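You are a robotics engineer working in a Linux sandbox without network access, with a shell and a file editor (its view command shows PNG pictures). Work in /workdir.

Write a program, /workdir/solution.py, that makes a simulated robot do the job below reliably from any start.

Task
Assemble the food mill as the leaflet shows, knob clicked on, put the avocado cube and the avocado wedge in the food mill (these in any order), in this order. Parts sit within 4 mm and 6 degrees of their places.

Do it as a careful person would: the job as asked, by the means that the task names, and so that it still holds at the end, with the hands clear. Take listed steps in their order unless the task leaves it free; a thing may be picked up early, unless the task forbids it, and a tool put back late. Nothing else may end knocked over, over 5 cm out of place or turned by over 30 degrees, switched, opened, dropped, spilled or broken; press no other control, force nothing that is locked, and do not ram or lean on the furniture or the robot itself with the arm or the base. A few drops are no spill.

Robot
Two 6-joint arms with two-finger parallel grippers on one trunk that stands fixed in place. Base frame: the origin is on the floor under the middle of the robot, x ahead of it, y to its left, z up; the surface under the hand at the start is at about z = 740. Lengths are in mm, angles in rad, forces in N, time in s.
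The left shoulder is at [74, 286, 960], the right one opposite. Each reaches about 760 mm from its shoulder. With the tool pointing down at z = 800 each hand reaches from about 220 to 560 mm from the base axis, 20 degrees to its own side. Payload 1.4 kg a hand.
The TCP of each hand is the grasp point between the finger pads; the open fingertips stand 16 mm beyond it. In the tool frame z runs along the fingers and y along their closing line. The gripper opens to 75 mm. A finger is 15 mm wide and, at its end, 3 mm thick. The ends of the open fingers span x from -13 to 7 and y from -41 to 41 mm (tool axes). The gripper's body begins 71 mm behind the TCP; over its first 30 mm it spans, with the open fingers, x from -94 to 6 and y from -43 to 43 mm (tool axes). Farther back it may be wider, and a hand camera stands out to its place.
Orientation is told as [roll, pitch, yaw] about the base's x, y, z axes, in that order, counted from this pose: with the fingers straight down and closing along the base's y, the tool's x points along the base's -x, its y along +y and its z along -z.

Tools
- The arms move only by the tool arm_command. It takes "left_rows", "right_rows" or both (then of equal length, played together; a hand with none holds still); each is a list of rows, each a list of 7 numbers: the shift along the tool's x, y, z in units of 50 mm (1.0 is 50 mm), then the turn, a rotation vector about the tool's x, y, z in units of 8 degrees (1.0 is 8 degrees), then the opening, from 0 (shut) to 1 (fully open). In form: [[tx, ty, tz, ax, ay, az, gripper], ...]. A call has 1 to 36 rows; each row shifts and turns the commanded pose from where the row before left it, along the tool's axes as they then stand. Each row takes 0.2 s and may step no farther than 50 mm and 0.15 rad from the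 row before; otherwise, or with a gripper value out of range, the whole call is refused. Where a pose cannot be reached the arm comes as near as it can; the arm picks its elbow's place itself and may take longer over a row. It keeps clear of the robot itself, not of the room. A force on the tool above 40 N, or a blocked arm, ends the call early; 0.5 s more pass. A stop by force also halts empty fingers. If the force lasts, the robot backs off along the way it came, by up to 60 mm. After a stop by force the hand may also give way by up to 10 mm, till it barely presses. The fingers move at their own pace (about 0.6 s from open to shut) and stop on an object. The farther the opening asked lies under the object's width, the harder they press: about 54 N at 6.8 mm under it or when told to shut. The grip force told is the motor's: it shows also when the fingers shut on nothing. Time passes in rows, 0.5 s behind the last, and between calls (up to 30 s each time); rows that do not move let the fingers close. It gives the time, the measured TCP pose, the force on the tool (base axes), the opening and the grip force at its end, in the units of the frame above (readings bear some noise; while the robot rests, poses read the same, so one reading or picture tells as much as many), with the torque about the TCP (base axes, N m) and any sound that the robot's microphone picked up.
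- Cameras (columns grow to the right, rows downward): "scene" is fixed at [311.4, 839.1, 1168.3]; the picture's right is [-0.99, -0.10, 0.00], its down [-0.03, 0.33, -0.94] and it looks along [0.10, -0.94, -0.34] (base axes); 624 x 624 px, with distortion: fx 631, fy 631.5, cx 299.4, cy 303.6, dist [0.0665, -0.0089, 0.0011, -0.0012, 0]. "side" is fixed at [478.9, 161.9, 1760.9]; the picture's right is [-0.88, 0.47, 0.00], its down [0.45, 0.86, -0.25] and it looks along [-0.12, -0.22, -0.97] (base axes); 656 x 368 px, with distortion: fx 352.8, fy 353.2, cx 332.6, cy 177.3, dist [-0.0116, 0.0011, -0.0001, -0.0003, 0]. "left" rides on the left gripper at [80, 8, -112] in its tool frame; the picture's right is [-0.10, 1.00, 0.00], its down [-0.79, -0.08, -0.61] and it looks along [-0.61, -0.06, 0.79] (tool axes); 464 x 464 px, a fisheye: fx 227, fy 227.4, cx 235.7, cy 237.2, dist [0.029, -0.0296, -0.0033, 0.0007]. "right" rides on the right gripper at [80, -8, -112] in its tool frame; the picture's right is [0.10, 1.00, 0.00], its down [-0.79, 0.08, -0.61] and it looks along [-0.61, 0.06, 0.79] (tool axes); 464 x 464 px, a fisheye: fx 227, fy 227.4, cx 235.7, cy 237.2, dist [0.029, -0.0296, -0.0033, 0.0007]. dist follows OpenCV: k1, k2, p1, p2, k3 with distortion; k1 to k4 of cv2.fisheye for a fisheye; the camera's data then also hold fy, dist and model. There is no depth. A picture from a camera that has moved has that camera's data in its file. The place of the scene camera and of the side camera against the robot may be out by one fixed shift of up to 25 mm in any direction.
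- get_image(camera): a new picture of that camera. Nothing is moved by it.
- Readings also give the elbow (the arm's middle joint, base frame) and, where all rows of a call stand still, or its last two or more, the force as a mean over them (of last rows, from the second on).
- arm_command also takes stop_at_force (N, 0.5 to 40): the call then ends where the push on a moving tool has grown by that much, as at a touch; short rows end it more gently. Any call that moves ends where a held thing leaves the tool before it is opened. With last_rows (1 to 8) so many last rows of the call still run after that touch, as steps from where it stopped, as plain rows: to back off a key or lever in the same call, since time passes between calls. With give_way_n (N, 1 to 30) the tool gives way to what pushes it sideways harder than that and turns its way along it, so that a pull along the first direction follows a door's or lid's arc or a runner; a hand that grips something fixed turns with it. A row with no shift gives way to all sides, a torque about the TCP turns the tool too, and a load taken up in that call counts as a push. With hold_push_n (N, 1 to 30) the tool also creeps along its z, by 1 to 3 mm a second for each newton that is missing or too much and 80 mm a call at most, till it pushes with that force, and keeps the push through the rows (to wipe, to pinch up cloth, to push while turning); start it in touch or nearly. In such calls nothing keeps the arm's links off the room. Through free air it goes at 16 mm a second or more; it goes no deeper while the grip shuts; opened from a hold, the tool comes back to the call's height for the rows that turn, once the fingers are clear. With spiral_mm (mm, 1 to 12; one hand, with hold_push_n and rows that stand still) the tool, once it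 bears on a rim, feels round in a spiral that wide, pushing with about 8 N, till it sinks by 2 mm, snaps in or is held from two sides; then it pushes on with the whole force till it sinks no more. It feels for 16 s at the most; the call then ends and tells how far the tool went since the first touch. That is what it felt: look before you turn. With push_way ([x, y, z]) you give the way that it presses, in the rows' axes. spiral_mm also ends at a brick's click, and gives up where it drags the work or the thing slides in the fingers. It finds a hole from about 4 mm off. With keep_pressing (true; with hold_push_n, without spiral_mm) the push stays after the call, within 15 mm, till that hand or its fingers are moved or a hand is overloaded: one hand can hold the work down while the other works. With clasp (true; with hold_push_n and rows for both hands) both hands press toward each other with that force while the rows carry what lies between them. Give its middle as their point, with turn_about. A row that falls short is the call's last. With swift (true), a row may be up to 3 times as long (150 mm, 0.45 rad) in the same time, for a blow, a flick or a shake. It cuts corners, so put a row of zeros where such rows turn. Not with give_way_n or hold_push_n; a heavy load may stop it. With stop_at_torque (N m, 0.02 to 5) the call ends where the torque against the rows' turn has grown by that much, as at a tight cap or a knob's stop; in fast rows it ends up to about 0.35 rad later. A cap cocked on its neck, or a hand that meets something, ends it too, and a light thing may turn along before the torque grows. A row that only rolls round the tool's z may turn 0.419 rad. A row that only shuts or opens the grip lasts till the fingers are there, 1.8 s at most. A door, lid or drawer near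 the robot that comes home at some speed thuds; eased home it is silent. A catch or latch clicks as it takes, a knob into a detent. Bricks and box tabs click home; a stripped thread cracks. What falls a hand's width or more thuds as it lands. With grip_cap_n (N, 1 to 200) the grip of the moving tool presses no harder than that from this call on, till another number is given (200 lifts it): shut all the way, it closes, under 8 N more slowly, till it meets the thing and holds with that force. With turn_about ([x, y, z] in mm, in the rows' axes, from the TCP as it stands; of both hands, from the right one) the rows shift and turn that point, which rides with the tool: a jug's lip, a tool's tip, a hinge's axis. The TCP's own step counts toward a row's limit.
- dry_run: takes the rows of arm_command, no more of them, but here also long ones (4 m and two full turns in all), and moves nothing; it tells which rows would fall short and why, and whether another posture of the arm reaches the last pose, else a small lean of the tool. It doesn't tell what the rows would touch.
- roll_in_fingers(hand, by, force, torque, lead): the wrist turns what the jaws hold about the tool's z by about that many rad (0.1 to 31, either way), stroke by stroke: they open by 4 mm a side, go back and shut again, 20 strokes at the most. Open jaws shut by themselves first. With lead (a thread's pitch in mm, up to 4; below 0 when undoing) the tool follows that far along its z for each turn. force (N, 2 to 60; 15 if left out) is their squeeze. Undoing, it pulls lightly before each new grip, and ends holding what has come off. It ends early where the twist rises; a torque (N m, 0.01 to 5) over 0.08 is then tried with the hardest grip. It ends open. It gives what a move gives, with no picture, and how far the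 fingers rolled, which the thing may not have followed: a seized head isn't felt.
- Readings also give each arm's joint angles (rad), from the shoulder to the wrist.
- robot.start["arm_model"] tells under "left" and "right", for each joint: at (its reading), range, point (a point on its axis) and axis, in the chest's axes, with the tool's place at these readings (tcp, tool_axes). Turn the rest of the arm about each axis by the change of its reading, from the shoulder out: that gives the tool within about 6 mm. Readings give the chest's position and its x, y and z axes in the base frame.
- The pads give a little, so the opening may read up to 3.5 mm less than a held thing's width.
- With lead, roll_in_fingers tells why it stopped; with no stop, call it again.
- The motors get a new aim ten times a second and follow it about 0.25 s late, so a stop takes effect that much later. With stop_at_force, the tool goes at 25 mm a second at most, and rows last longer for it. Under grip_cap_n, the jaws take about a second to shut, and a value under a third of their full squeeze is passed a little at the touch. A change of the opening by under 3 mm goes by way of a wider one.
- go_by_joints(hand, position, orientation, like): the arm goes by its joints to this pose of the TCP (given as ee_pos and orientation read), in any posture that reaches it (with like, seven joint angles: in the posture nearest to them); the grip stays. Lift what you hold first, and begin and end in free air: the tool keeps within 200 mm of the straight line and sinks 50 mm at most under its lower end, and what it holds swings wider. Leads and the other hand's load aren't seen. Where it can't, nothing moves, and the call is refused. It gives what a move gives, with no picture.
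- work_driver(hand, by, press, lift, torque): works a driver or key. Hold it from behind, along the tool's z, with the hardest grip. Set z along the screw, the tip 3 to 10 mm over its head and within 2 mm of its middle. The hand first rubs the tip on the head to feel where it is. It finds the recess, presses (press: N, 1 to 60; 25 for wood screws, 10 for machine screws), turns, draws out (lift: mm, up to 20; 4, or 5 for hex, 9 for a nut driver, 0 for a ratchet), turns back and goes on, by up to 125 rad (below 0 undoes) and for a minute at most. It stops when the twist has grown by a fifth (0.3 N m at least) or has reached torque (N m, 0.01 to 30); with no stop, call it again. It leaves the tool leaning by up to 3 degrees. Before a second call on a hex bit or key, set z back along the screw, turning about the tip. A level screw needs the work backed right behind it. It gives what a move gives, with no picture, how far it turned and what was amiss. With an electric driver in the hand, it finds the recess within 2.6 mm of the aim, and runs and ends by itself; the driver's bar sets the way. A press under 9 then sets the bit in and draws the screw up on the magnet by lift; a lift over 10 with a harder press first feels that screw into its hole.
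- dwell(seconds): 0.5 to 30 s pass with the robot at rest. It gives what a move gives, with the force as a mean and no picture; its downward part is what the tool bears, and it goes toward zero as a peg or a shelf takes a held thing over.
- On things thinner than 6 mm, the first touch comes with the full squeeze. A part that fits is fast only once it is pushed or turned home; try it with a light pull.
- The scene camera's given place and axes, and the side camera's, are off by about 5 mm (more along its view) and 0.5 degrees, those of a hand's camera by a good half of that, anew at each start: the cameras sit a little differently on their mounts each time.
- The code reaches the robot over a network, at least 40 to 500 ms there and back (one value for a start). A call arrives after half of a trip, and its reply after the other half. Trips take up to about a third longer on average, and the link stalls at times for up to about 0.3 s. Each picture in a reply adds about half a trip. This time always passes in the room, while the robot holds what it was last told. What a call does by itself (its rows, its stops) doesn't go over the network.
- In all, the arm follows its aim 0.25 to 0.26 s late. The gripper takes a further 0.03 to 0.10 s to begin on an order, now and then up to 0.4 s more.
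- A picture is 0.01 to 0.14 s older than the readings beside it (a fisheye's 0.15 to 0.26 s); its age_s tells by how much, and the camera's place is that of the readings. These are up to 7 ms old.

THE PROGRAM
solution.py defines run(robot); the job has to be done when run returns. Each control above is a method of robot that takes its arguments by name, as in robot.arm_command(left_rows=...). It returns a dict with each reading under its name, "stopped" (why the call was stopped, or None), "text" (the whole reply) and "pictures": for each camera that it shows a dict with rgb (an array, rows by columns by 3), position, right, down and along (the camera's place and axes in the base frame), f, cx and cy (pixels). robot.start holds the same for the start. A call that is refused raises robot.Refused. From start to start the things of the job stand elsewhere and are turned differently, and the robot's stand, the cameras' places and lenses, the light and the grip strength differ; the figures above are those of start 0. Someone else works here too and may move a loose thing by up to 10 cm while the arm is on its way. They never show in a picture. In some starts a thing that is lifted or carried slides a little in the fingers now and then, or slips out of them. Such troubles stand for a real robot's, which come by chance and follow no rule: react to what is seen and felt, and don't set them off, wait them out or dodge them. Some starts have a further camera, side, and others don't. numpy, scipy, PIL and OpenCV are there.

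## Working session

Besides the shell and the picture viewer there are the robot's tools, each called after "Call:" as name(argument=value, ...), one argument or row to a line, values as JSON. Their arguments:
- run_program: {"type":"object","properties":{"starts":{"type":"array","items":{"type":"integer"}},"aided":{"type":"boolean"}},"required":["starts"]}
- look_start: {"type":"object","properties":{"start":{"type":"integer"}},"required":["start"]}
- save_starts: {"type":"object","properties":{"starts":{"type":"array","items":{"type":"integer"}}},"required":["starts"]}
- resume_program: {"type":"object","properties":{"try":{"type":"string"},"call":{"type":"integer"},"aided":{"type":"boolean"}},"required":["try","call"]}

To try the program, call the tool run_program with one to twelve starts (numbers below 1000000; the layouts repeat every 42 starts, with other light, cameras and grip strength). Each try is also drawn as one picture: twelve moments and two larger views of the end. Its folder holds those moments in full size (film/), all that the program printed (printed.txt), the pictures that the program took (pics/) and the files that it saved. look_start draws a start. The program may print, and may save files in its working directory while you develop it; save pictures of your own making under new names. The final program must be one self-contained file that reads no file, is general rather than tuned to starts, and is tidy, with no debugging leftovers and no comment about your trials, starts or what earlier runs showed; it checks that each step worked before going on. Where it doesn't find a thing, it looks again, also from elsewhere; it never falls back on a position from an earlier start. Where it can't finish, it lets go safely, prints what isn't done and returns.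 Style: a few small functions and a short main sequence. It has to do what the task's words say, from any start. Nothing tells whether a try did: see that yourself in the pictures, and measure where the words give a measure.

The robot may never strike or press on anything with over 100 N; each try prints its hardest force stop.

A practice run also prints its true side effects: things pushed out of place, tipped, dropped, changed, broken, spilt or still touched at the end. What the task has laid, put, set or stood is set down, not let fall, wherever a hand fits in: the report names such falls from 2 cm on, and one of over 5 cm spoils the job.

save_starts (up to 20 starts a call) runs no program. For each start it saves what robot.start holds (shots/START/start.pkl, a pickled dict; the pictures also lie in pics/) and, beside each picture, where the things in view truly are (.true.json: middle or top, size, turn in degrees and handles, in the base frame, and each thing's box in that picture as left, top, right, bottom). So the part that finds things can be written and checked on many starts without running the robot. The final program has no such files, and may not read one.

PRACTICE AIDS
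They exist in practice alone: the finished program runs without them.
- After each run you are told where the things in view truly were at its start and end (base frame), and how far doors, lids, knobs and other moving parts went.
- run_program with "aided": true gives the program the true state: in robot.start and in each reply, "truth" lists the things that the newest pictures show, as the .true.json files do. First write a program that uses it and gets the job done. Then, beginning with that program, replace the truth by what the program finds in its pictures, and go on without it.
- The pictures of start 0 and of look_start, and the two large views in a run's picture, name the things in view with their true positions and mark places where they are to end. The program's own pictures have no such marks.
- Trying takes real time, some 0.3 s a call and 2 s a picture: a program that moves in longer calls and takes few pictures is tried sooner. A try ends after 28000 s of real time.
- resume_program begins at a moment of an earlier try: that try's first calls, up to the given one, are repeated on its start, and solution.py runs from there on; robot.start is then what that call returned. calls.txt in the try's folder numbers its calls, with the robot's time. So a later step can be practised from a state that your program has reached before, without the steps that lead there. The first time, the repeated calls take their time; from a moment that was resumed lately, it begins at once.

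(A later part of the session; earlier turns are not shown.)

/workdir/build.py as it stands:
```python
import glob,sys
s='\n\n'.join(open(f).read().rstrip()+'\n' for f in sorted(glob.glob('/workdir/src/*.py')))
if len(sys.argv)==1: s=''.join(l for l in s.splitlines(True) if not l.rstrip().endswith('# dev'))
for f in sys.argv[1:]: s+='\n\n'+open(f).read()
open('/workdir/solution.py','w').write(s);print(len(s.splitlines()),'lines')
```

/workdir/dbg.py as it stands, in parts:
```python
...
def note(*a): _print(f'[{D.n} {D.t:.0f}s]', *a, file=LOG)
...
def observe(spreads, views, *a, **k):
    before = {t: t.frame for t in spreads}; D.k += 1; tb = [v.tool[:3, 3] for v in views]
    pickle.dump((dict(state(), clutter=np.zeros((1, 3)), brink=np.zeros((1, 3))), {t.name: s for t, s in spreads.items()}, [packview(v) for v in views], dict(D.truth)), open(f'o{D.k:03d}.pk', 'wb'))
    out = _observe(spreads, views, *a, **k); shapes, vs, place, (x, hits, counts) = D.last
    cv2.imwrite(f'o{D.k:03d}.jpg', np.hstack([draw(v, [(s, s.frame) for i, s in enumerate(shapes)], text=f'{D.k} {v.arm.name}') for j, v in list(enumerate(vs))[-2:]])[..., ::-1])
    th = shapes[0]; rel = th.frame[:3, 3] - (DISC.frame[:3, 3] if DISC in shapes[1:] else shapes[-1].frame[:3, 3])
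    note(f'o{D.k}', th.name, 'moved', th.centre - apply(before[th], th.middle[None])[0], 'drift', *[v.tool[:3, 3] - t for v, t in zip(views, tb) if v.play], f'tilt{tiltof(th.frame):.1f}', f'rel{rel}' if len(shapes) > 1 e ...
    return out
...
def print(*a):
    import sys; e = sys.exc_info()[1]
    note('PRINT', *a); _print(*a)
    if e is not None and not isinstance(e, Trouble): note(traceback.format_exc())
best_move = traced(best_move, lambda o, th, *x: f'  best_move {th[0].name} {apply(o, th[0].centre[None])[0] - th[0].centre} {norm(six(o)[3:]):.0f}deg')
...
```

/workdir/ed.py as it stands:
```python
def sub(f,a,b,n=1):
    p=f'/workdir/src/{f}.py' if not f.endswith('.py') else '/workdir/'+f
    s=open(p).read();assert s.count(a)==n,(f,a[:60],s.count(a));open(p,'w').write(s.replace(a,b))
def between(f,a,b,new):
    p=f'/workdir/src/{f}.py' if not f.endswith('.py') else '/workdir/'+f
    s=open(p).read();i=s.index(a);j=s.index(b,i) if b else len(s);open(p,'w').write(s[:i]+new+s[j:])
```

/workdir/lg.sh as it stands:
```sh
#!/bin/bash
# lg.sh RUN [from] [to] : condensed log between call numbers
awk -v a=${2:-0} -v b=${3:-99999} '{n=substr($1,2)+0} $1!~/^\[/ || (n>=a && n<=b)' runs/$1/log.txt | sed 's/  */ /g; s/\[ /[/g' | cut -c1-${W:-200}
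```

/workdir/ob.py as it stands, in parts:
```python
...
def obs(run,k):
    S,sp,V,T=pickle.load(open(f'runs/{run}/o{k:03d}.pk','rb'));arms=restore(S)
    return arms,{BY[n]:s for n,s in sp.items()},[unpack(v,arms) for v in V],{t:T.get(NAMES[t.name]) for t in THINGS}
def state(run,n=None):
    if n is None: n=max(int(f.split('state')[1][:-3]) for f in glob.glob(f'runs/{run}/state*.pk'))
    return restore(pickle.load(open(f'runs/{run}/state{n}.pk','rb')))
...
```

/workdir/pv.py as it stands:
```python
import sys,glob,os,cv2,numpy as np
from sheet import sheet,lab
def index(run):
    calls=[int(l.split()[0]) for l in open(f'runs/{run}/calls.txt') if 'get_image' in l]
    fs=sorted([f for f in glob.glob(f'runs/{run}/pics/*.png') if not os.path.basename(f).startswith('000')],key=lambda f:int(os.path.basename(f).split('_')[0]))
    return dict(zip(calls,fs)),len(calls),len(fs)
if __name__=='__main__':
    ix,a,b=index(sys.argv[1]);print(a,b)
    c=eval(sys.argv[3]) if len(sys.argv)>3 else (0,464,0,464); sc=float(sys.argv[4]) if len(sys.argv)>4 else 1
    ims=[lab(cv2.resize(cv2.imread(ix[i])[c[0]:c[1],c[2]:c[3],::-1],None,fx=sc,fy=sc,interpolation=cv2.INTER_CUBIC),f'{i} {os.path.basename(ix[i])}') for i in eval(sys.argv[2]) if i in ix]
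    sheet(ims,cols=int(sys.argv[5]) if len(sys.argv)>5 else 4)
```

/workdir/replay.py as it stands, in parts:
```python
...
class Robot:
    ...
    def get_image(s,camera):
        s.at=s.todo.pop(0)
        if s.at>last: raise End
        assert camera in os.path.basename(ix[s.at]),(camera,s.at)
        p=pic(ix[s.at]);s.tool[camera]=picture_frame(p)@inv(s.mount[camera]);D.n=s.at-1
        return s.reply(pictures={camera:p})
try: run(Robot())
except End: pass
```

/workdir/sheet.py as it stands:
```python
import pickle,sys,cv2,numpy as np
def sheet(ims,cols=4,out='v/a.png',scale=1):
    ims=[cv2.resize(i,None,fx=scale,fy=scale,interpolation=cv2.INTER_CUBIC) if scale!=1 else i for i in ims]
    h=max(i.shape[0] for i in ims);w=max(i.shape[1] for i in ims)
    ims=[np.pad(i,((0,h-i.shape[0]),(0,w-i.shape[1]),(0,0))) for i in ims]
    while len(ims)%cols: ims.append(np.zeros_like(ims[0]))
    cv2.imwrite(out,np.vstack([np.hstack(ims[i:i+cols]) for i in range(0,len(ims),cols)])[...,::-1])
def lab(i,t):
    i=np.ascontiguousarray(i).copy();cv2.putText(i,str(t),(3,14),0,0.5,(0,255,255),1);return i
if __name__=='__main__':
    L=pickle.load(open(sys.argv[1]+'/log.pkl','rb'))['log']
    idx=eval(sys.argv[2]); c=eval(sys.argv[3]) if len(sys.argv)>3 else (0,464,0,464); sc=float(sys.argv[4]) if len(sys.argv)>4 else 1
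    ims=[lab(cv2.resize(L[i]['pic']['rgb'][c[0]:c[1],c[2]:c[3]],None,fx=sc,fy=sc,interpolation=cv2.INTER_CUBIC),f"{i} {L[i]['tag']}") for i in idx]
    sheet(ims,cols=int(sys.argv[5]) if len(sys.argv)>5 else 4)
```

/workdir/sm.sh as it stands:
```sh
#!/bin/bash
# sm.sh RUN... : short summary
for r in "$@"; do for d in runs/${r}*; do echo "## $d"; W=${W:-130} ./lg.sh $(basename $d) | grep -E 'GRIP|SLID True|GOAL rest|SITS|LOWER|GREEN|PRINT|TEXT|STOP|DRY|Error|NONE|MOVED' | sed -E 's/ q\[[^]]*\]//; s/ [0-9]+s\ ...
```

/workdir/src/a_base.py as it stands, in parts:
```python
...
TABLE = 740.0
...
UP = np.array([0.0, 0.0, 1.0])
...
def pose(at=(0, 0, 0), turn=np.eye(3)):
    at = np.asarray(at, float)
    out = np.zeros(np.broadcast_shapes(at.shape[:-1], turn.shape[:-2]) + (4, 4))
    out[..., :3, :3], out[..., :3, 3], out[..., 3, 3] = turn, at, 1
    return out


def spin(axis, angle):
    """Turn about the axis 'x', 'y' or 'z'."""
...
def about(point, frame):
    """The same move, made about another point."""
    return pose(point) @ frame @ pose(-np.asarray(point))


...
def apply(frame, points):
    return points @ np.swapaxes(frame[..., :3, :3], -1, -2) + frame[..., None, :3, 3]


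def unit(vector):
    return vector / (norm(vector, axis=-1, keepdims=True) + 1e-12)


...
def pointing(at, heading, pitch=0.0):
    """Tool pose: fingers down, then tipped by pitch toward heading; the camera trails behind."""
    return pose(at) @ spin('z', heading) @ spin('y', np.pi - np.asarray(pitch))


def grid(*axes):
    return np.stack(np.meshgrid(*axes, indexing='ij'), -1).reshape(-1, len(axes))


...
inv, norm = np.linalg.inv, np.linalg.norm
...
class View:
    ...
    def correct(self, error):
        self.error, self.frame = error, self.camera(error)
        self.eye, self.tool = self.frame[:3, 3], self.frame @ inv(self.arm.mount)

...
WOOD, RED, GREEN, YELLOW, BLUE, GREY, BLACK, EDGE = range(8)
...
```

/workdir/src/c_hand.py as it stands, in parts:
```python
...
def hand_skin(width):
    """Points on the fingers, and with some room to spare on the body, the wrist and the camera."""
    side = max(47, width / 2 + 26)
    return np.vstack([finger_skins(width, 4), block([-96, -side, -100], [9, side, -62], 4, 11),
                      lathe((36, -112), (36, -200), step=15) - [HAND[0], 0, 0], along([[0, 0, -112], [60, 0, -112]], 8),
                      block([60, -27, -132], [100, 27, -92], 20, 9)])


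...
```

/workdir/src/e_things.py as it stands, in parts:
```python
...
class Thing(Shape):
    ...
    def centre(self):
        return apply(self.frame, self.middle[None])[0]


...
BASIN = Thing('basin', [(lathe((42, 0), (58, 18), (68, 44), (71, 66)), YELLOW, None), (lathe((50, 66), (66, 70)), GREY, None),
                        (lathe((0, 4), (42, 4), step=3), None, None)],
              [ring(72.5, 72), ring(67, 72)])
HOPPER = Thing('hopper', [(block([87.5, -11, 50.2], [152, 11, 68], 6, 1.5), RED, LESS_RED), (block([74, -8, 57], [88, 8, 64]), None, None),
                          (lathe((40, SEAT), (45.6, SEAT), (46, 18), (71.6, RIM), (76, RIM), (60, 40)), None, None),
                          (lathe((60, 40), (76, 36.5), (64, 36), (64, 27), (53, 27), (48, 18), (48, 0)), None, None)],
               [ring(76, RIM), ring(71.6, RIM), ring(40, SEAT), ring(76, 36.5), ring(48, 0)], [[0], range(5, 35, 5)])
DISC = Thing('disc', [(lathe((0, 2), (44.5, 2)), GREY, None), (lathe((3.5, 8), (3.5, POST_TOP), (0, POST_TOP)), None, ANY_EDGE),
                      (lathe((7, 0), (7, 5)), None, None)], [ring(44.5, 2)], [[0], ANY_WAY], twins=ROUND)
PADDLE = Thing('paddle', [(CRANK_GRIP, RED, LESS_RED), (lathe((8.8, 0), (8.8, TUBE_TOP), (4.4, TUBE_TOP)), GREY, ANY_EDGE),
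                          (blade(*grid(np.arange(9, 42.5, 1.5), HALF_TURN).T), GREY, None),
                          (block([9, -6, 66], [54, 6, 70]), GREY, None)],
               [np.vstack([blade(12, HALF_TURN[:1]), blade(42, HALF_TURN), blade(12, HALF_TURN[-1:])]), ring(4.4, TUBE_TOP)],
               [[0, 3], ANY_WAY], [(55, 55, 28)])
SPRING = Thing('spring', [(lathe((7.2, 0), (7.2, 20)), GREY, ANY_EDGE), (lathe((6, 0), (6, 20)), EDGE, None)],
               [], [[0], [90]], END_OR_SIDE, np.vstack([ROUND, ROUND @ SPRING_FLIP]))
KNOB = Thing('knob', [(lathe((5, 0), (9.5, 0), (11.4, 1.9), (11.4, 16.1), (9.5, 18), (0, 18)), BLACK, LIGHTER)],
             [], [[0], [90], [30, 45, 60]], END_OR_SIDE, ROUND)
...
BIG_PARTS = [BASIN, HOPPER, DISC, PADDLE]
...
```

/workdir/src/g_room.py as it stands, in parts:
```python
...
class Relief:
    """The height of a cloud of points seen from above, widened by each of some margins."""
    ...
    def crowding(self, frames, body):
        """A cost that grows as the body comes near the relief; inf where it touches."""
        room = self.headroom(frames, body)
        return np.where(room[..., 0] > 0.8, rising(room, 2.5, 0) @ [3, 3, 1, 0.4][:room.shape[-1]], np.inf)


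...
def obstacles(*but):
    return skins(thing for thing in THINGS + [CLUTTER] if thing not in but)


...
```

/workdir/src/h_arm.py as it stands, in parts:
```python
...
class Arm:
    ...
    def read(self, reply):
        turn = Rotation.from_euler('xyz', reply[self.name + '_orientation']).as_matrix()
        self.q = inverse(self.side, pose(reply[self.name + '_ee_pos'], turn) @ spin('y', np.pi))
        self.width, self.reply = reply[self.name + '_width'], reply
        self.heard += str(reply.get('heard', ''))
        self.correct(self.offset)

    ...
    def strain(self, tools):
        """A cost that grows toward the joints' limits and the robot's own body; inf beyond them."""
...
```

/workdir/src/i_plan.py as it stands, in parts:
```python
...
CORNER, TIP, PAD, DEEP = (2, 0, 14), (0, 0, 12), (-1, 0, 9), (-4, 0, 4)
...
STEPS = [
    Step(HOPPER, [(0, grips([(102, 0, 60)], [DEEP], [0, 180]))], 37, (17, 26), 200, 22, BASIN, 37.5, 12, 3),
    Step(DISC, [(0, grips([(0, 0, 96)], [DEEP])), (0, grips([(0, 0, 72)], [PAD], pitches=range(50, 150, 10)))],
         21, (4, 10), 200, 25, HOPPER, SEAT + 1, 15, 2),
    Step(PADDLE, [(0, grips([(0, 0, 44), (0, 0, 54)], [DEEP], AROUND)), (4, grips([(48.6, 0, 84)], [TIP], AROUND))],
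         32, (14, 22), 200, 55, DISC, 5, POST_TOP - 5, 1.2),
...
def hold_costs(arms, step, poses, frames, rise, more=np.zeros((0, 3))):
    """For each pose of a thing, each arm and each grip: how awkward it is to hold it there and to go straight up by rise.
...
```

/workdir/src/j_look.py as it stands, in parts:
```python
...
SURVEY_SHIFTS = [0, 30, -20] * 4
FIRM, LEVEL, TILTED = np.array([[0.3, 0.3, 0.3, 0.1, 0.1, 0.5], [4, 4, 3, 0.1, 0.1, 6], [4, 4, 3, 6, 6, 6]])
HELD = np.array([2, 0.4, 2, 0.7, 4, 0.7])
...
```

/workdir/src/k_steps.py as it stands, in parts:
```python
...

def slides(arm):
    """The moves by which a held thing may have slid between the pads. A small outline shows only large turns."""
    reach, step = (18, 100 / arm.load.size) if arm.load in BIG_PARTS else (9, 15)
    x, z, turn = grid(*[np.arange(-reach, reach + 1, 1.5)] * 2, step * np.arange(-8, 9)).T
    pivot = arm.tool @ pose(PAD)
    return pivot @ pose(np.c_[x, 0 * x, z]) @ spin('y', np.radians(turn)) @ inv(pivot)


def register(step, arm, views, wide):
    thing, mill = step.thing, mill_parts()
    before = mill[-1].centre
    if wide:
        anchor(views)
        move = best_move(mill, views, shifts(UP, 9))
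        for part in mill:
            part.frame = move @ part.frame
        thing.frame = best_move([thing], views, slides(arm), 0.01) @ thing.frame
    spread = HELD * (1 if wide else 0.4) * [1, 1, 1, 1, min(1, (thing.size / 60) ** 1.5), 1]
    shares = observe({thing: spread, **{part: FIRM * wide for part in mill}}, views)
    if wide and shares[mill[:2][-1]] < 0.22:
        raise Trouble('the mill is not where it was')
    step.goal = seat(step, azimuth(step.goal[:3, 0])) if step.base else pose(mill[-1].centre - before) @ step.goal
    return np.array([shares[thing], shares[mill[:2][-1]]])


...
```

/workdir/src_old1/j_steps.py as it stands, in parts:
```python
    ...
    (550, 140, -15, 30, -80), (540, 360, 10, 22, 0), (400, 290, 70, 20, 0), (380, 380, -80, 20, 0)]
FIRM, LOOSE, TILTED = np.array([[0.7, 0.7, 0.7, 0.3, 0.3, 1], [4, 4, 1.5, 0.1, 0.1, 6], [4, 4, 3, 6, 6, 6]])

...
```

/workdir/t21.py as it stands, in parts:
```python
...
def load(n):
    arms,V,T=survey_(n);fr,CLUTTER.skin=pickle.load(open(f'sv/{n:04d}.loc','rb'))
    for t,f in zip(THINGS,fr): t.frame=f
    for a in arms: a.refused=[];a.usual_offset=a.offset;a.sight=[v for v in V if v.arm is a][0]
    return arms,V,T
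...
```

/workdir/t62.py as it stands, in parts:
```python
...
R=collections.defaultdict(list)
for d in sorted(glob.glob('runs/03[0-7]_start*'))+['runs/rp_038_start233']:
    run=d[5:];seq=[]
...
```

```bash
cd /workdir; export OMP_NUM_THREADS=1 OPENBLAS_NUM_THREADS=1; sed -i "s/glob.glob('runs\/03\[0-7\]_start\*')/glob.glob('runs\/03[0124567]_start*')/" t62.py; time python3 t62.py
```

```text
spring 38 
 mean [ 0.1  1.5  0.5  0.5  0.8 -0.1  0.8 -0.4] 
 sd   [1.5 1.4 1.5 1.5 1.5 1.6 1.6 1.8] 
 max  [3.4 3.7 3.4 4.2 3.5 5.1 3.4 6.4]
knob 34 
 mean [ 0.6 -0.2  0.6 -0.2  0.6 -0.3  0.7 -0.4] 
 sd   [0.6 1.4 0.7 1.3 0.8 1.3 1.  1.6] 
 max  [2.4 3.7 2.3 3.  2.7 3.3 3.1 4. ]
avocado cube 35 
 mean [ 0.1 -0.2  0.2 -0.3  0.1 -0.1  0.1  0. ] 
 sd   [1.6 1.3 1.5 1.3 1.5 1.4 1.5 1.5] 
 max  [5.1 4.  5.2 3.6 5.1 3.6 5.1 3.7]
paddle 39 
 mean [ 0.1 -0.4  0.1 -0.3 -0.  -0.  -0.2  0.5] 
 sd   [1.4 1.6 1.3 1.8 1.3 1.8 1.2 2.1] 
 max  [4.4 5.7 4.4 6.2 4.4 6.9 4.3 8.1]
disc 39 
 mean [ 0.5 -1.8  0.5 -1.8  0.5 -1.7  0.5 -0.7] 
 sd   [0.6 0.9 0.6 0.9 0.6 0.8 0.6 1.1] 
 max  [1.5 5.  1.5 5.  1.5 4.8 1.5 3.1]
hopper 40 
 mean [-0.1 -0.7 -0.1 -0.7 -0.1 -0.7 -0.1 -0.8] 
 sd   [1.5 1.7 1.5 1.7 1.6 1.7 1.6 1.7] 
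 max  [5.3 8.6 5.4 8.6 5.4 8.6 5.6 8.6]
real	8m44.991s
user	15m28.643s
sys	0m43.682s
```

```bash
cd /workdir; W=200 ./lg.sh rp_038_start233 98 260 | grep -E 'GRIP|find disc|GOAL|SLID|o[0-9]+ disc|approach' ; python3 pv.py 038_start233 "[107,112,167,172,227,232]" "(0,400,32,432)" 1.1 3; grep -h STOPPED runs/03*/log.txt | cut -c1-150
```

```text
[98 94s] GRIP disc right h5 p35 q[0.1 0.9 1.2 0.4 1.6 0. ] 0.3
[100 94s] approach True right [622.2 -247.8 839.2] off [-0. -0. -0.] trunk 310
[101 101s] o11 disc moved [-1.3 -0.2 2.7] drift tilt0.1 z744.9 dis0.76(275) 
[104 104s] o12 disc moved [0.2 -0.8 -0.7] drift [-0. -0.8 -0.3] tilt0.1 z744.2 dis0.75(274)/0.76(334) 
[107 107s] o13 disc moved [0. -0.8 -0.6] drift [-0.1 -0.8 -0.4] [-0.2 -0.8 -0.3] tilt0.1 z743.6 dis0.74(273)/0.76(333)/0.77(370) 
[112 112s] SLID False
[112 112s] GOAL mill [391.9 -94.7 782.2] h80 p35 q[0.4 0.3 2. 0.5 1.1 -0.9] 0.1
[158 156s] find disc 0.71 [595.3 -217.9 794.2] t0 
[158 156s] GRIP disc right h6 p65 q[0.2 0.6 2.1 -0.7 1.6 0. ] 0.8
[160 156s] approach True right [590. -218.5 835.3] off [0. 0. -0.] trunk 271
[161 161s] o14 disc moved [-1.7 -0.8 1.3] drift tilt0.0 z742.6 dis0.73(270) 
[164 164s] o15 disc moved [-1. -1.2 -0.7] drift [-0.4 -1.1 -0.8] tilt0.1 z741.9 dis0.73(269)/0.76(415) 
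[167 167s] o16 disc moved [0.1 -0.4 -0.9] drift [-0.2 -0.5 -0.6] [-0. -0.4 -0.7] tilt0.1 z741.0 dis0.72(270)/0.77(414)/0.79(407) 
[172 172s] SLID False
[172 172s] GOAL mill [392.3 -94.1 783.3] h60 p65 q[0.3 0.1 2.6 -0.5 0.9 -0.4] 0.5
[218 216s] find disc 0.68 [585.3 -218.6 799.7] t8 
[218 216s] GRIP disc right h9 p27 q[0.2 0.8 1.2 0.6 1.6 -0. ] 1.3
[220 216s] approach True right [585.8 -217.5 844. ] off [-0. -0. 0.] trunk 286
[221 221s] o17 disc moved [-1.9 -0.4 1.9] drift tilt7.1 z749.0 dis0.69(271) 
[224 224s] o18 disc moved [0.5 0.6 1.8] drift [0.3 0.5 0.1] tilt8.2 z750.9 dis0.73(274)/0.67(332) 
[227 227s] o19 disc moved [-0.5 -0.4 -0.8] drift [-0.5 -0.4 -0.4] [-0.5 -0.4 -0.5] tilt8.0 z750.1 dis0.73(273)/0.67(333)/0.67(369) 
[232 232s] SLID False
[232 232s] GOAL mill [392.7 -94.3 782.7] h80 p35 q[0.4 0.3 1.9 0.5 1.1 -0.9] 0.1
[234 232s] approach True right [392.4 -95.9 882.4] off [-0. -0. 0.] trunk 175
[238 238s] o20 disc moved [0.2 1.8 -0.2] drift [0.3 1.5 -1.2] [0.5 0.5 -0. ] tilt1.5 rel[-2.6 -5.3 55.7] dis0.62(324)/0.74(229) hop0.55(913)/0.61(597) 
[242 242s] o21 disc moved [-0.2 0. 0. ] drift [-0.2 -0. 0.2] [-0.1 -0.1 -0. ] tilt0.1 rel[0.4 0.9 33.3] dis0.65(321)/0.75(154) hop0.53(973)/0.60(597) 
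[246 246s] o22 disc moved [-0.3 0.3 -0.1] drift [-0.3 0. 0.2] [0. -0. 0.] tilt0.2 rel[-1. 0.3 25.1] dis0.60(322)/0.65(131) hop0.51(959)/0.60(597) 
[252 252s] o23 disc moved [0. 0.2 0.3] drift [-0.1 0. 0.3] [0. -0. 0.1] tilt0.2 rel[0.5 0.8 5.3] dis0.47(242)/0.52(72) hop0.41(1068)/0.60(597) 
[257 257s] o24 disc moved [-0.5 0.3 -1. ] drift [-0. 0.3 -0.5] [-0. 0. -0.1] tilt0.5 rel[0.4 1.1 4.3] dis0.49(248)/0.68(90) hop0.50(1032)/0.61(595) 
282 282
[313 620s] STOPPED stopped in row 4 (right hand): the arm was blocked; the commanded pose is now the measured one
[103 220s] STOPPED stopped in row 13 (right hand): the held thing left the tool; the commanded pose is now the measured one
[162 373s] STOPPED stopped in row 11 (right hand): the held thing left the tool; the commanded pose is now the measured one
[221 527s] STOPPED stopped in row 16 (left hand): the held thing left the tool; the commanded pose is now the measured one
[105 225s] STOPPED stopped in row 1 (right hand): the held thing left the tool; the commanded pose is now the measured one
[103 271s] STOPPED stopped in row 11 (right hand): the held thing left the tool; the commanded pose is now the measured one
[217 507s] STOPPED stopped in row 13 (left hand): the held thing left the tool; the commanded pose is now the measured one
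[131 266s] STOPPED stopped in row 14 (left hand): the force on the tool passed its limit at 46 N (the readings are from after the stop) (hand on the o
[103 265s] STOPPED stopped in row 21 (left hand): the held thing left the tool; the commanded pose is now the measured one
```

View /workdir/v/a.png

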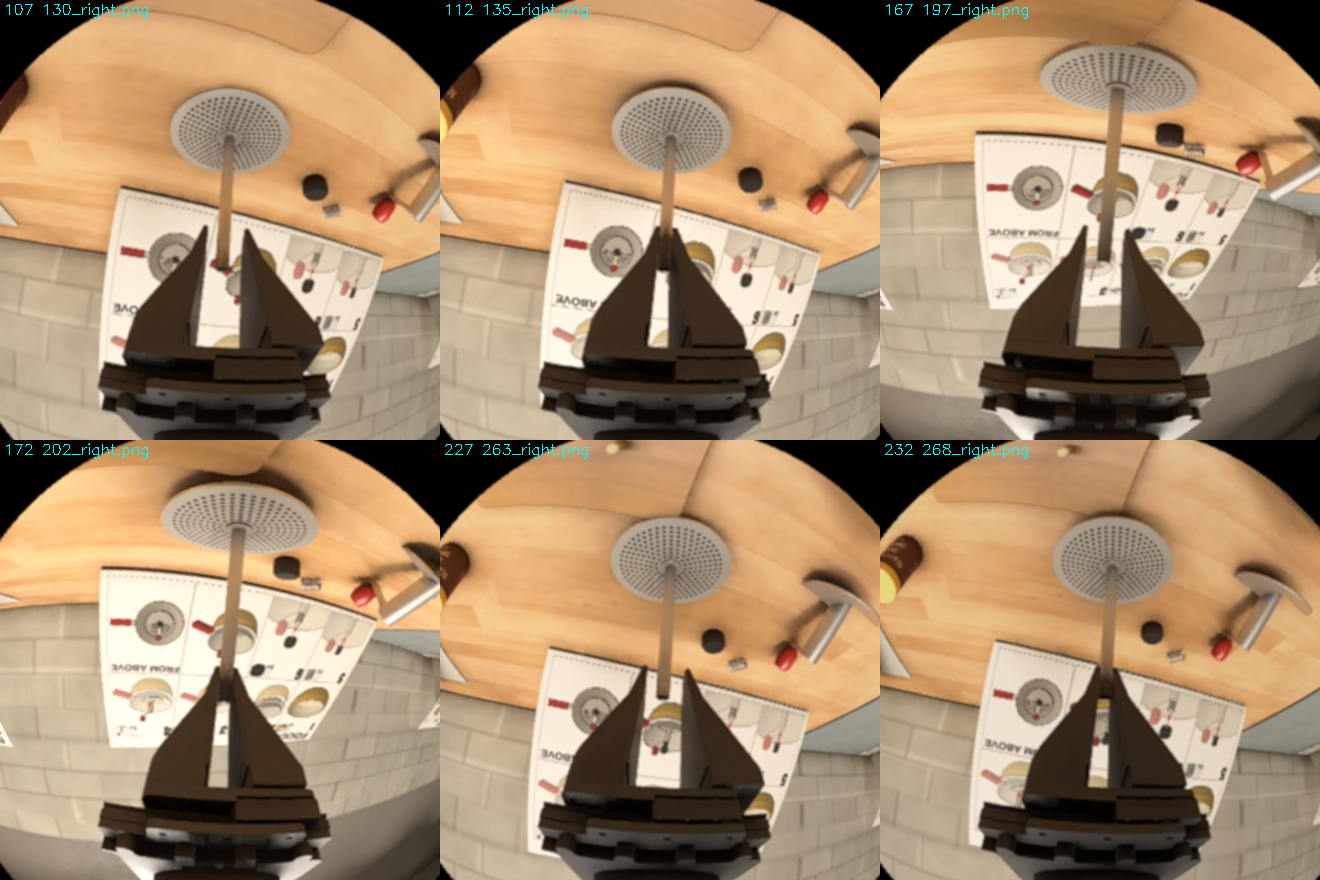

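```bash
cd /workdir; export OMP_NUM_THREADS=1 OPENBLAS_NUM_THREADS=1; for f in $(grep -l 'left the tool' runs/0[23]*/log.txt); do echo $f; grep -E 'GRIP|left the tool|mill is assembled|Not done' $f | grep -B1 -E 'left the tool|mill is assembled|Not done' | grep -v PRINT.Trouble | cut -c1-90; done; cat ed.py
```

```text
runs/029_start6/log.txt
[88 227s] GRIP disc right h29 p30 q[ 0.5  0.5  1.8  0.3  1.6 -0. ] 0.2
[103 256s] STOPPED stopped in row 12 (right hand): the held thing left the tool; the comma
[103 256s] TEXT stopped in row 12 (right hand): the held thing left the tool; the commande
--
[368 871s] GRIP avocado cube left h-56 p-20 q[ 0.9  0.7  1.8  0.9  1.6 -0. ] 5.2
[414 980s] PRINT The mill is assembled and both pieces of avocado are in it.
runs/032_start9/log.txt
[88 197s] GRIP disc right h16 p35 q[0.3 0.8 1.3 0.4 1.6 0. ] 0.3
[103 220s] STOPPED stopped in row 13 (right hand): the held thing left the tool; the comma
[103 220s] TEXT stopped in row 13 (right hand): the held thing left the tool; the commande
[147 320s] GRIP disc right h19 p65 q[ 0.3  0.7  1.9 -0.6  1.5 -0. ] 0.6
[162 373s] STOPPED stopped in row 11 (right hand): the held thing left the tool; the comma
[162 373s] TEXT stopped in row 11 (right hand): the held thing left the tool; the commande
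[206 472s] GRIP disc left h-28 p65 q[ 0.7  1.1  1.1 -0.2  1.8  0.1] 0.8
[221 527s] STOPPED stopped in row 16 (left hand): the held thing left the tool; the comman
[221 527s] TEXT stopped in row 16 (left hand): the held thing left the tool; the commanded
--
[508 1069s] GRIP avocado cube left h-81 p30 q[ 1.   1.   1.2  0.4  1.4 -0.3] 0.9
[556 1168s] PRINT The mill is assembled and both pieces of avocado are in it.
runs/034_start15/log.txt
[90 203s] GRIP disc right h16 p30 q[0.4 0.6 1.6 0.4 1.6 0.1] 0.2
[105 225s] STOPPED stopped in row 1 (right hand): the held thing left the tool; the comman
[105 225s] TEXT stopped in row 1 (right hand): the held thing left the tool; the commanded
--
[441 857s] GRIP avocado cube right h86 p-0 q[ 0.8  0.5  2.2  0.5  1.6 -0.7] 1.3
[491 951s] PRINT The mill is assembled and both pieces of avocado are in it.
runs/034_start16/log.txt
[88 240s] GRIP disc right h28 p35 q[ 0.5  0.5  1.8  0.2  1.6 -0. ] 0.2
[103 271s] STOPPED stopped in row 11 (right hand): the held thing left the tool; the comma
[103 271s] TEXT stopped in row 11 (right hand): the held thing left the tool; the commande
--
[379 929s] GRIP avocado cube left h-104 p20 q[ 1.1  0.9  1.4  0.6  1.4 -0.7] 1.3
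[427 1050s] PRINT The mill is assembled and both pieces of avocado are in it.
runs/035_start24/log.txt
[202 476s] GRIP paddle left h26 p3 q[0.2 0.4 2.3 0.1 1.3 0.7] 8.0
[217 507s] STOPPED stopped in row 13 (left hand): the held thing left the tool; the comman
[217 507s] TEXT stopped in row 13 (left hand): the held thing left the tool; the commanded
--
[458 977s] GRIP avocado cube left h-26 p30 q[1.1 1.  1.2 0.5 1.9 0.6] 0.5
[506 1079s] PRINT The mill is assembled and both pieces of avocado are in it.
runs/036_start35/log.txt
[88 211s] GRIP hopper left h-83 p30 q[ 0.1  0.5  1.9  0.6  1.1 -1.3] 0.5
[103 265s] STOPPED stopped in row 21 (left hand): the held thing left the tool; the comman
[103 265s] TEXT stopped in row 21 (left hand): the held thing left the tool; the commanded
--
[362 968s] GRIP hopper left h-43 p59 q[ 0.7  0.2  2.2 -0.3  1.5 -0. ] 2.9
[365 974s] PRINT Not done: hopper, disc, paddle, spring, knob, avocado wedge, avocado cube
def sub(f,a,b,n=1):
    p=f'/workdir/src/{f}.py' if not f.endswith('.py') else '/workdir/'+f
    s=open(p).read();assert s.count(a)==n,(f,a[:60],s.count(a));open(p,'w').write(s.replace(a,b))
def between(f,a,b,new):
    p=f'/workdir/src/{f}.py' if not f.endswith('.py') else '/workdir/'+f
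    s=open(p).read();i=s.index(a);j=s.index(b,i) if b else len(s);open(p,'w').write(s[:i]+new+s[j:])
```

```bash
cd /workdir; export OMP_NUM_THREADS=1 OPENBLAS_NUM_THREADS=1; cat t56.py; python3 - <<'E'
import glob,re,numpy as np
for f in sorted(glob.glob('runs/029*/log.txt')+glob.glob('runs/03*/log.txt')):
    out=[];held=False
    for l in open(f):
        if 'GRIP' in l: held=False;name=re.search(r'GRIP (.*?) (left|right)',l).group(1)
        if 'GOAL' in l: held=True
        if 'STOPPED' in l and 'left the' in l: out.append(f'{name} OUT')
        m=re.search(r'best_move (.*?) \[(.*?)\] (\d+)deg',l)
        if m and held and m.group(1)==name:
            v=np.array(m.group(2).split(),float)
            if np.linalg.norm(v)>4.5 or int(m.group(3))>7: out.append(f'{name} {v.round()} {m.group(3)}d')
    if out: print(f[5:-8],'; '.join(out))
E
```

```text
import pickle,glob,numpy as np,sys
from scipy.spatial.transform import Rotation as R
name=sys.argv[1]
for d in sorted(sum((glob.glob(f'runs/{r}*') for r in sys.argv[2:]),[])):
    try: f=open(d+'/rec.pk','rb')
    except FileNotFoundError: continue
    out=[];first=None;hand=None
    while True:
        try: n,call,k,r=pickle.load(f)
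        except EOFError: break
        t=next((t for t in r.get('truth') or [] if t['name']==name),None)
        if call!='arm_command' or not t: continue
        h='left' if 'left_rows' in k else 'right'
        if t.get('held') and (hand is None or h==hand) and r[h+'_finger_force']>5:
            rot=R.from_euler('xyz',r[h+'_orientation']).as_matrix()@np.diag([-1,1,-1])
            rel=rot.T@(np.array(t['centre'])-r[h+'_ee_pos'])
            if first is None: first=rel;hand=h;out.append(f"{r[h+'_finger_force']:.0f}N p{np.degrees(np.arccos(-rot[2,2])):.0f}")
            dd=rel-first;out.append(f"({dd[0]:.0f},{dd[2]:.0f} t{t['tilt']} w{r[h+'_width']})")
            if len(out)>5: break
        elif first is not None and not t.get('held'): break
    print(d[5:],*out)
029_start23 spring [-1.  6.  3.] 0d
029_start25 disc [ 2. -1. -4.] 0d
029_start27 disc [ 2.  1. -4.] 0d
029_start6 disc OUT
030_start2 disc [ 4.  4. -3.] 0d; avocado wedge [ 3.  1. -3.] 0d
030_start38 hopper [-1.  1. -6.] 4d
030_start7 paddle [ 1. -0. -7.] 0d
031_start28 avocado wedge [ 3.  2. -3.] 0d
032_start7 hopper [ 4.  0. -8.] 7d
032_start9 disc OUT; disc OUT; disc OUT; paddle [ 3.  2. -3.] 0d; avocado wedge [ 2.  3. -4.] 0d
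034_start12 disc [ 3.  2. -3.] 0d; avocado wedge [ 2. -2. -4.] 0d
034_start15 disc OUT
034_start16 disc OUT
034_start18 disc [ 3.  2. -3.] 0d
035_start19 disc [ 1.  4. -4.] 1d
035_start21 disc [ 3.  2. -3.] 0d; spring [-2. -1.  4.] 0d
035_start22 avocado cube [-4.  2. -2.] 0d
035_start24 paddle OUT
035_start31 paddle [ 2.  4. -0.] 3d
035_start32 spring [5. 1. 1.] 0d; avocado wedge [ 2.  2. -4.] 0d
036_start33 disc [ 1.  3. -5.] 1d
036_start34 avocado wedge [ 2.  2. -4.] 0d
036_start35 hopper OUT
036_start36 spring [-2.  0.  4.] 0d
036_start37 disc [ 1. -0. -4.] 0d
036_start40 knob [-0.  0. -5.] 0d
037_start14 avocado wedge [ 3. -1. -4.] 0d
```

```bash
cd /workdir; export OMP_NUM_THREADS=1 OPENBLAS_NUM_THREADS=1; sed -i "s/assert camera in os.path.basename(ix\[s.at\]),(camera,s.at)/if camera not in os.path.basename(ix[s.at]): note('DIVERGED');raise End/" replay.py; sed -i 's/^try: run(Robot())/SURVEY_SHIFTS=[0,30,-20]*4\ntry: run(Robot())/' replay.py; (SRC=src_old9 python3 replay.py 038_start215 765 > a.out 2>&1 &) ; python3 - <<'E'
from ed import *
sub('j_look',"[4, 4, 3, 0.1, 0.1, 6]","[4, 4, 1.5, 0.1, 0.1, 6]")
between('k_steps','def slides(arm):','def register(','''def slides(arm):
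    """The moves by which a held thing may have slid without leaving the pads. A small outline shows only large turns."""
    reach, step = (18, 100 / arm.load.size) if arm.load in BIG_PARTS else (9, 15)
    x, z, turn = grid(*[np.arange(-reach, reach + 1, 1.5)] * 2, step * np.arange(-8, 9)).T
    moves = about(PAD, pose(np.c_[x, 0 * x, z]) @ spin('y', np.radians(turn)))
    if arm.load in (SPRING, KNOB):
        skin = apply(arm.hold, arm.load.skin)
        x, _, z = apply(moves, skin[np.abs(skin[:, 1]) > np.abs(skin[:, 1]).max() - 0.4]).T
        moves = moves[((x < 5) & (z < 13) & (z - x < 18)).any(0)]
    return arm.tool @ moves @ inv(arm.tool)


''')
E
cat > t63.py <<'E'
from ob import *
for k in (41,45):
  for d in (0,2,4,6,8):
    arms,sp,V,T=obs('rp_038_start233',k);arm=[a for a in arms if a.load][0];th=arm.load
    if k==41: arm.hold=pose([4.4,0,-3.1])@arm.hold
    arm.hold=pose(np.array([-0.54,0,0.84])*d)@arm.hold;arm.correct(arm.offset)
    h0=apply(arm.hold,th.middle[None])[0]
    th.frame=best_move([th],V,slides(arm),0.01)@th.frame
    h1=apply(inv(arm.tool),th.centre[None])[0]
    s=observe(sp,V)
    print(k,d,h0,h1,apply(arm.hold,th.middle[None])[0],(th.frame-DISC.frame)[:2,3],round(s[th],2))
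E
python3 t63.py
```

```text
41 0 [10.02  0.   11.18] [ 8.52 -0.   12.68] [ 9.   -0.1  11.66] [-5.54  4.04] 0.48
41 2 [ 8.94  0.   12.86] [ 7.44 -0.   12.86] [ 8.93 -0.1  11.7 ] [-5.53  4.04] 0.48
41 4 [ 7.86  0.   14.54] [ 7.86 -0.   13.04] [ 8.92 -0.1  11.72] [-5.48  4.04] 0.48
41 6 [ 6.78  0.   16.22] [ 6.78 -0.   14.72] [ 8.78 -0.12 11.95] [-5.46  4.01] 0.47
41 8 [ 5.7  0.  17.9] [ 7.2 -0.  13.4] [ 8.89 -0.1  11.78] [-5.5   4.04] 0.49
45 0 [10.1  -0.12 11.08] [ 7.1  -0.12 12.58] [ 8.81 -0.1  11.86] [-13.22  11.89] 0.47
45 2 [ 9.02 -0.12 12.76] [ 7.52 -0.12 12.76] [ 8.83 -0.09 11.91] [-13.19  11.88] 0.47
45 4 [ 7.94 -0.12 14.44] [ 7.94 -0.12 12.94] [ 8.86 -0.09 11.86] [-13.21  11.89] 0.46
45 6 [ 6.86 -0.12 16.12] [ 6.86 -0.12 13.12] [ 8.77 -0.1  11.91] [-13.14  11.85] 0.46
45 8 [ 5.78 -0.12 17.8 ] [ 7.28 -0.12 13.3 ] [ 8.86 -0.09 11.92] [-13.17  11.9 ] 0.45
```

```bash
cd /workdir; sleep 420; cat a.out; W=200 ./lg.sh rp_038_start215 190 | grep -E 'GRIP|find (spring|avocado wedge|hopper)|GOAL|PRINT|DIVERGED|o[0-9]+ spring'
```

```text
[191 187s] GRIP spring left h-58 p20 q[0.4 1. 1.2 0.7 1.4 -0.6] 0.6
[194 194s] o27 spring moved [-0.2 -0.8 -0.2] drift tilt0.0 z738.8 spr0.73(49) 
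[197 197s] o28 spring moved [0.1 -0.2 -0.3] drift [-0. -0. 0.] tilt0.0 z738.5 spr0.73(49)/0.04(63) 
[197 197s] PRINT Trouble: the spring is not where it was.
[241 239s] find hopper 0.51 [396.1 147.7 810.2] t0 
[241 239s] find avocado wedge 0.79 [298.1 -143.1 752.6] t0 
[241 239s] find spring 0.51 [452.4 67.9 749.2] t0 
[241 239s] PRINT Trouble: no grip brings the spring to its place.
[285 283s] find hopper 0.56 [396.1 147.6 810.1] t0 
[285 283s] find avocado wedge 0.81 [298.2 -143.1 752.6] t0 
[285 283s] find spring 0.38 [540.9 -293.1 757.5] t90 
[285 283s] PRINT Trouble: no grip brings the spring to its place.
[329 327s] find hopper 0.53 [396.1 147.7 810.4] t0 
[329 327s] find avocado wedge 0.81 [298.2 -142.9 752.9] t0 
[329 327s] find spring 0.47 [452.6 68.1 750.2] t0 
[329 327s] PRINT Trouble: no grip brings the spring to its place.
[373 371s] find hopper 0.52 [396. 147.7 810.2] t0 
[373 371s] find avocado wedge 0.78 [298.1 -143. 752.9] t0 
```

```bash
cd /workdir; export OMP_NUM_THREADS=1 OPENBLAS_NUM_THREADS=1; cat > t64.py <<'E'
from ob import *
import re
def slanting(arms, step):
    thing = step.thing
    way = UP + 0.45 * unit((thing.centre - BASIN.centre) * [1, 1, 0])
    shear = np.eye(4) - np.outer([*way[:2], 0, 0], [0, 0, 1, -TABLE])
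    heading, pitch, lean = np.radians(grid(range(0, 360, 10), range(-40, 80, 10), range(-32, 33, 8))).T
    tools = pointing(thing.centre + 2 * UP, heading) @ spin('x', lean) @ spin('y', -pitch) @ pose(-np.array(TIP))
    hand = hand_skin(step.opening)
    cost = Relief(apply(shear, obstacles(thing))).crowding(shear @ tools, hand) + 6 * lean ** 2
    cost = np.array([cost + np.maximum(arm.strain(tools), arm.strain(pose(90 * way) @ tools)) for arm in arms])
    return cost.min()
rng=np.random.default_rng(0);tot=np.zeros((5,3))
for d in sorted(glob.glob('runs/03[4567]_start*')):
    L=open(d+'/log.txt').read();m=re.search(r'\[(\d+) \d+s\] ==== DO spring',L)
    if not m: continue
    arms=state(d[5:],int(m.group(1)))
    for a in arms: a.refused=[]
    out='';step=STEPS[3]
    for k in range(10):
        r=np.sqrt(rng.uniform(83**2,140**2));a=rng.uniform(-np.pi,np.pi);at=BASIN.frame[:3,3]+[r*np.cos(a),r*np.sin(a),0];at[2]=740
        if cKDTree(obstacles(SPRING,BASIN,HOPPER,DISC,PADDLE)[:,:2]).query(at[:2])[0]<15 or at[0]<190: continue
        SPRING.frame=pose(at)
        c=hold_costs(arms,step,step.poses,SPRING.frame@SPRING.twins,60).min()
        s=slanting(arms,step) if np.isinf(c) else 0
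        tot[int((r-83)/11.5)]+=[1,np.isinf(c),np.isinf(s)]
        if np.isinf(c): out+=f' r{r:.0f}a{np.degrees(a):.0f}:{s:.0f}'
    print(d[5:],BASIN.frame[:2,3].round(),out,flush=True)
print(tot)
E
time python3 t64.py;  W=200 ./lg.sh rp_038_start215 370 | grep -E 'GRIP|find (spring)|GOAL|PRINT|DIVERGED|o[0-9]+ spring'
```

```text
034_start12 [469.  59.] 
034_start14 [460. -16.] 
034_start15 [490.  14.] 
034_start16 [419. 126.]  r90a29:inf
034_start17 [472. -64.] 
034_start18 [458.  93.]  r101a14:inf r129a5:inf
034_start19 [359.  74.] 
034_start20 [442. -79.]  r86a116:inf r110a119:inf
035_start19 [359.  73.] 
035_start21 [497. -47.]  r118a28:inf r97a9:inf r139a26:inf r139a32:inf
035_start22 [498. -56.]  r89a-38:2
035_start24 [467.  60.]  r90a28:3
035_start26 [502.  26.]  r88a121:inf r126a104:1
035_start30 [527.  -5.] 
035_start31 [337.  31.]  r119a-146:inf r109a-153:inf r92a156:inf
035_start32 [357.  21.] 
036_start33 [ 390. -111.] 
036_start34 [423. -46.] 
036_start36 [354. 131.]  r88a-174:inf
036_start37 [372. -71.] 
036_start40 [409. -96.] 
036_start41 [490. -26.]  r91a45:3
037_start14 [459. -16.] 
037_start31 [336.  34.]  r135a-163:inf r97a-138:inf r98a-153:inf
037_start35 [488. -63.] 
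037_start39 [425.  49.]  r89a135:3 r84a-6:inf
[[33. 10.  6.]
 [36.  4.  4.]
 [50.  2.  2.]
 [56.  4.  3.]
 [61.  3.  3.]]
[373 371s] find spring 0.32 [450. 61. 758.9] t0 
[373 371s] PRINT Trouble: no grip brings the spring to its place.
real	1m21.093s
user	1m13.398s
sys	0m4.935s
```

```bash
cd /workdir; pkill -f replay.py; cat > force.py <<'E'
_hs = has_slid
FORCED = []
def has_slid(arm):
    out = _hs(arm)
    if not FORCED and int(10 * arm.robot.start['left_ee_pos'][0]) % 8 == (arm.load is DISC):
        FORCED.append(1); note('SLID True (forced)'); return True
    return out
E
python3 build.py dbg.py force.py; cat > s.sh <<'E'
#!/bin/bash
./sm.sh "$@" | sed -E 's/; the commanded pose[^[]*//g; s/ T\[[^]]*\] y[-0-9]+ / /g; s/ \[[0-9]+\] SITS True \[[^]]*\]//g; s/ \[[0-9]+\] (LOWER|TEXT|GREEN)/ \1/g; s/heard: //; s/GRIP //; s/avocado //; s/True \[[^]]*\]/ok/' | awk '/^##/{printf "\n%s ",$2;next} NF{printf "%s| ",$0}' | sed -E 's/The mill is assembled and both pieces of avocado are in it/DONE/; s/ +/ /g'; echo
E
chmod +x s.sh; ./s.sh 037
```

```text
1859 lines

runs/037_start14 [44] hopper right h96 p35 0.7 LOWER -0.8 | [89] disc right h56 p25 0.2 LOWER 0.5 | [132] paddle right h87 p34 9.8 [145] GOAL rest [390.9 143.4 747.1] h20 p36 9.4 | [156] paddle left h25 p0 3.8 LOWER -0.2 | [205] spring right h-70 p45 2.9 LOWER -1.4 | [257] knob right h-32 p25 0.4 LOWER 0.2 TEXT snap | [299] wedge left h5 p-0 2.0 LOWER -2.5 GREEN ok t12 | [347] cube right h-7 p20 1.4 LOWER 2.7 [385] MOVED avocado wedge [-1. 5. -1.] GREEN ok t11 | [395] PRINT The mill is assembled and both pieces of are in it. | 
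runs/037_start31 [44] hopper left h7 p5 0.4 LOWER 0.4 | [89] disc right h17 p35 0.3 [91] MOVED sieve disc [-14. 70. 0.] | [92] PRINT Trouble: the disc is not where it was. | [136] disc left h-33 p50 0.6 LOWER 1.1 | [188] paddle right h-39 p10 3.9 LOWER -2.5 | [246] spring right h71 p20 0.9 LOWER -1.2 | [293] knob right h31 p20 0.1 TEXT snap LOWER -0.8 | [334] wedge right h34 p20 6.5 LOWER 0.6 GREEN ok t13 | [382] cube left h-67 p40 0.9 LOWER -1.7 GREEN ok t27 | [430] PRINT The mill is assembled and both pieces of are in it. | 
runs/037_start35 [44] hopper left h-83 p30 0.5 LOWER -0.9 | [89] disc right h14 p40 0.3 LOWER 0.4 | [132] paddle right h3 p23 0.5 LOWER 91.5 LOWER 0.9 | [196] spring right h-10 p30 0.6 LOWER -0.9 | [239] knob right h52 p50 1.7 LOWER -0.2 TEXT snap | [281] wedge right h88 p-0 2.4 LOWER -3.5 GREEN ok t10 | [329] cube right h-13 p-0 1.2 LOWER -1.7 GREEN ok t16 | [377] PRINT The mill is assembled and both pieces of are in it. | 
runs/037_start39 [44] hopper left h-5 p10 0.5 LOWER -1.2 | [89] disc right h23 p25 0.2 LOWER 0.3 | [132] paddle right h45 p-21 3.6 LOWER -1.3 | [181] spring left h-50 p50 1.0 LOWER -0.5 | [224] knob right h62 p35 0.2 TEXT snap LOWER -0.4 | [265] wedge right h71 p-10 2.7 LOWER -5.2 GREEN ok t8 | [313] cube right h75 p-0 1.3 LOWER -0.7 GREEN ok t11 | [361] PRINT The mill is assembled and both pieces of are in it. | 
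```

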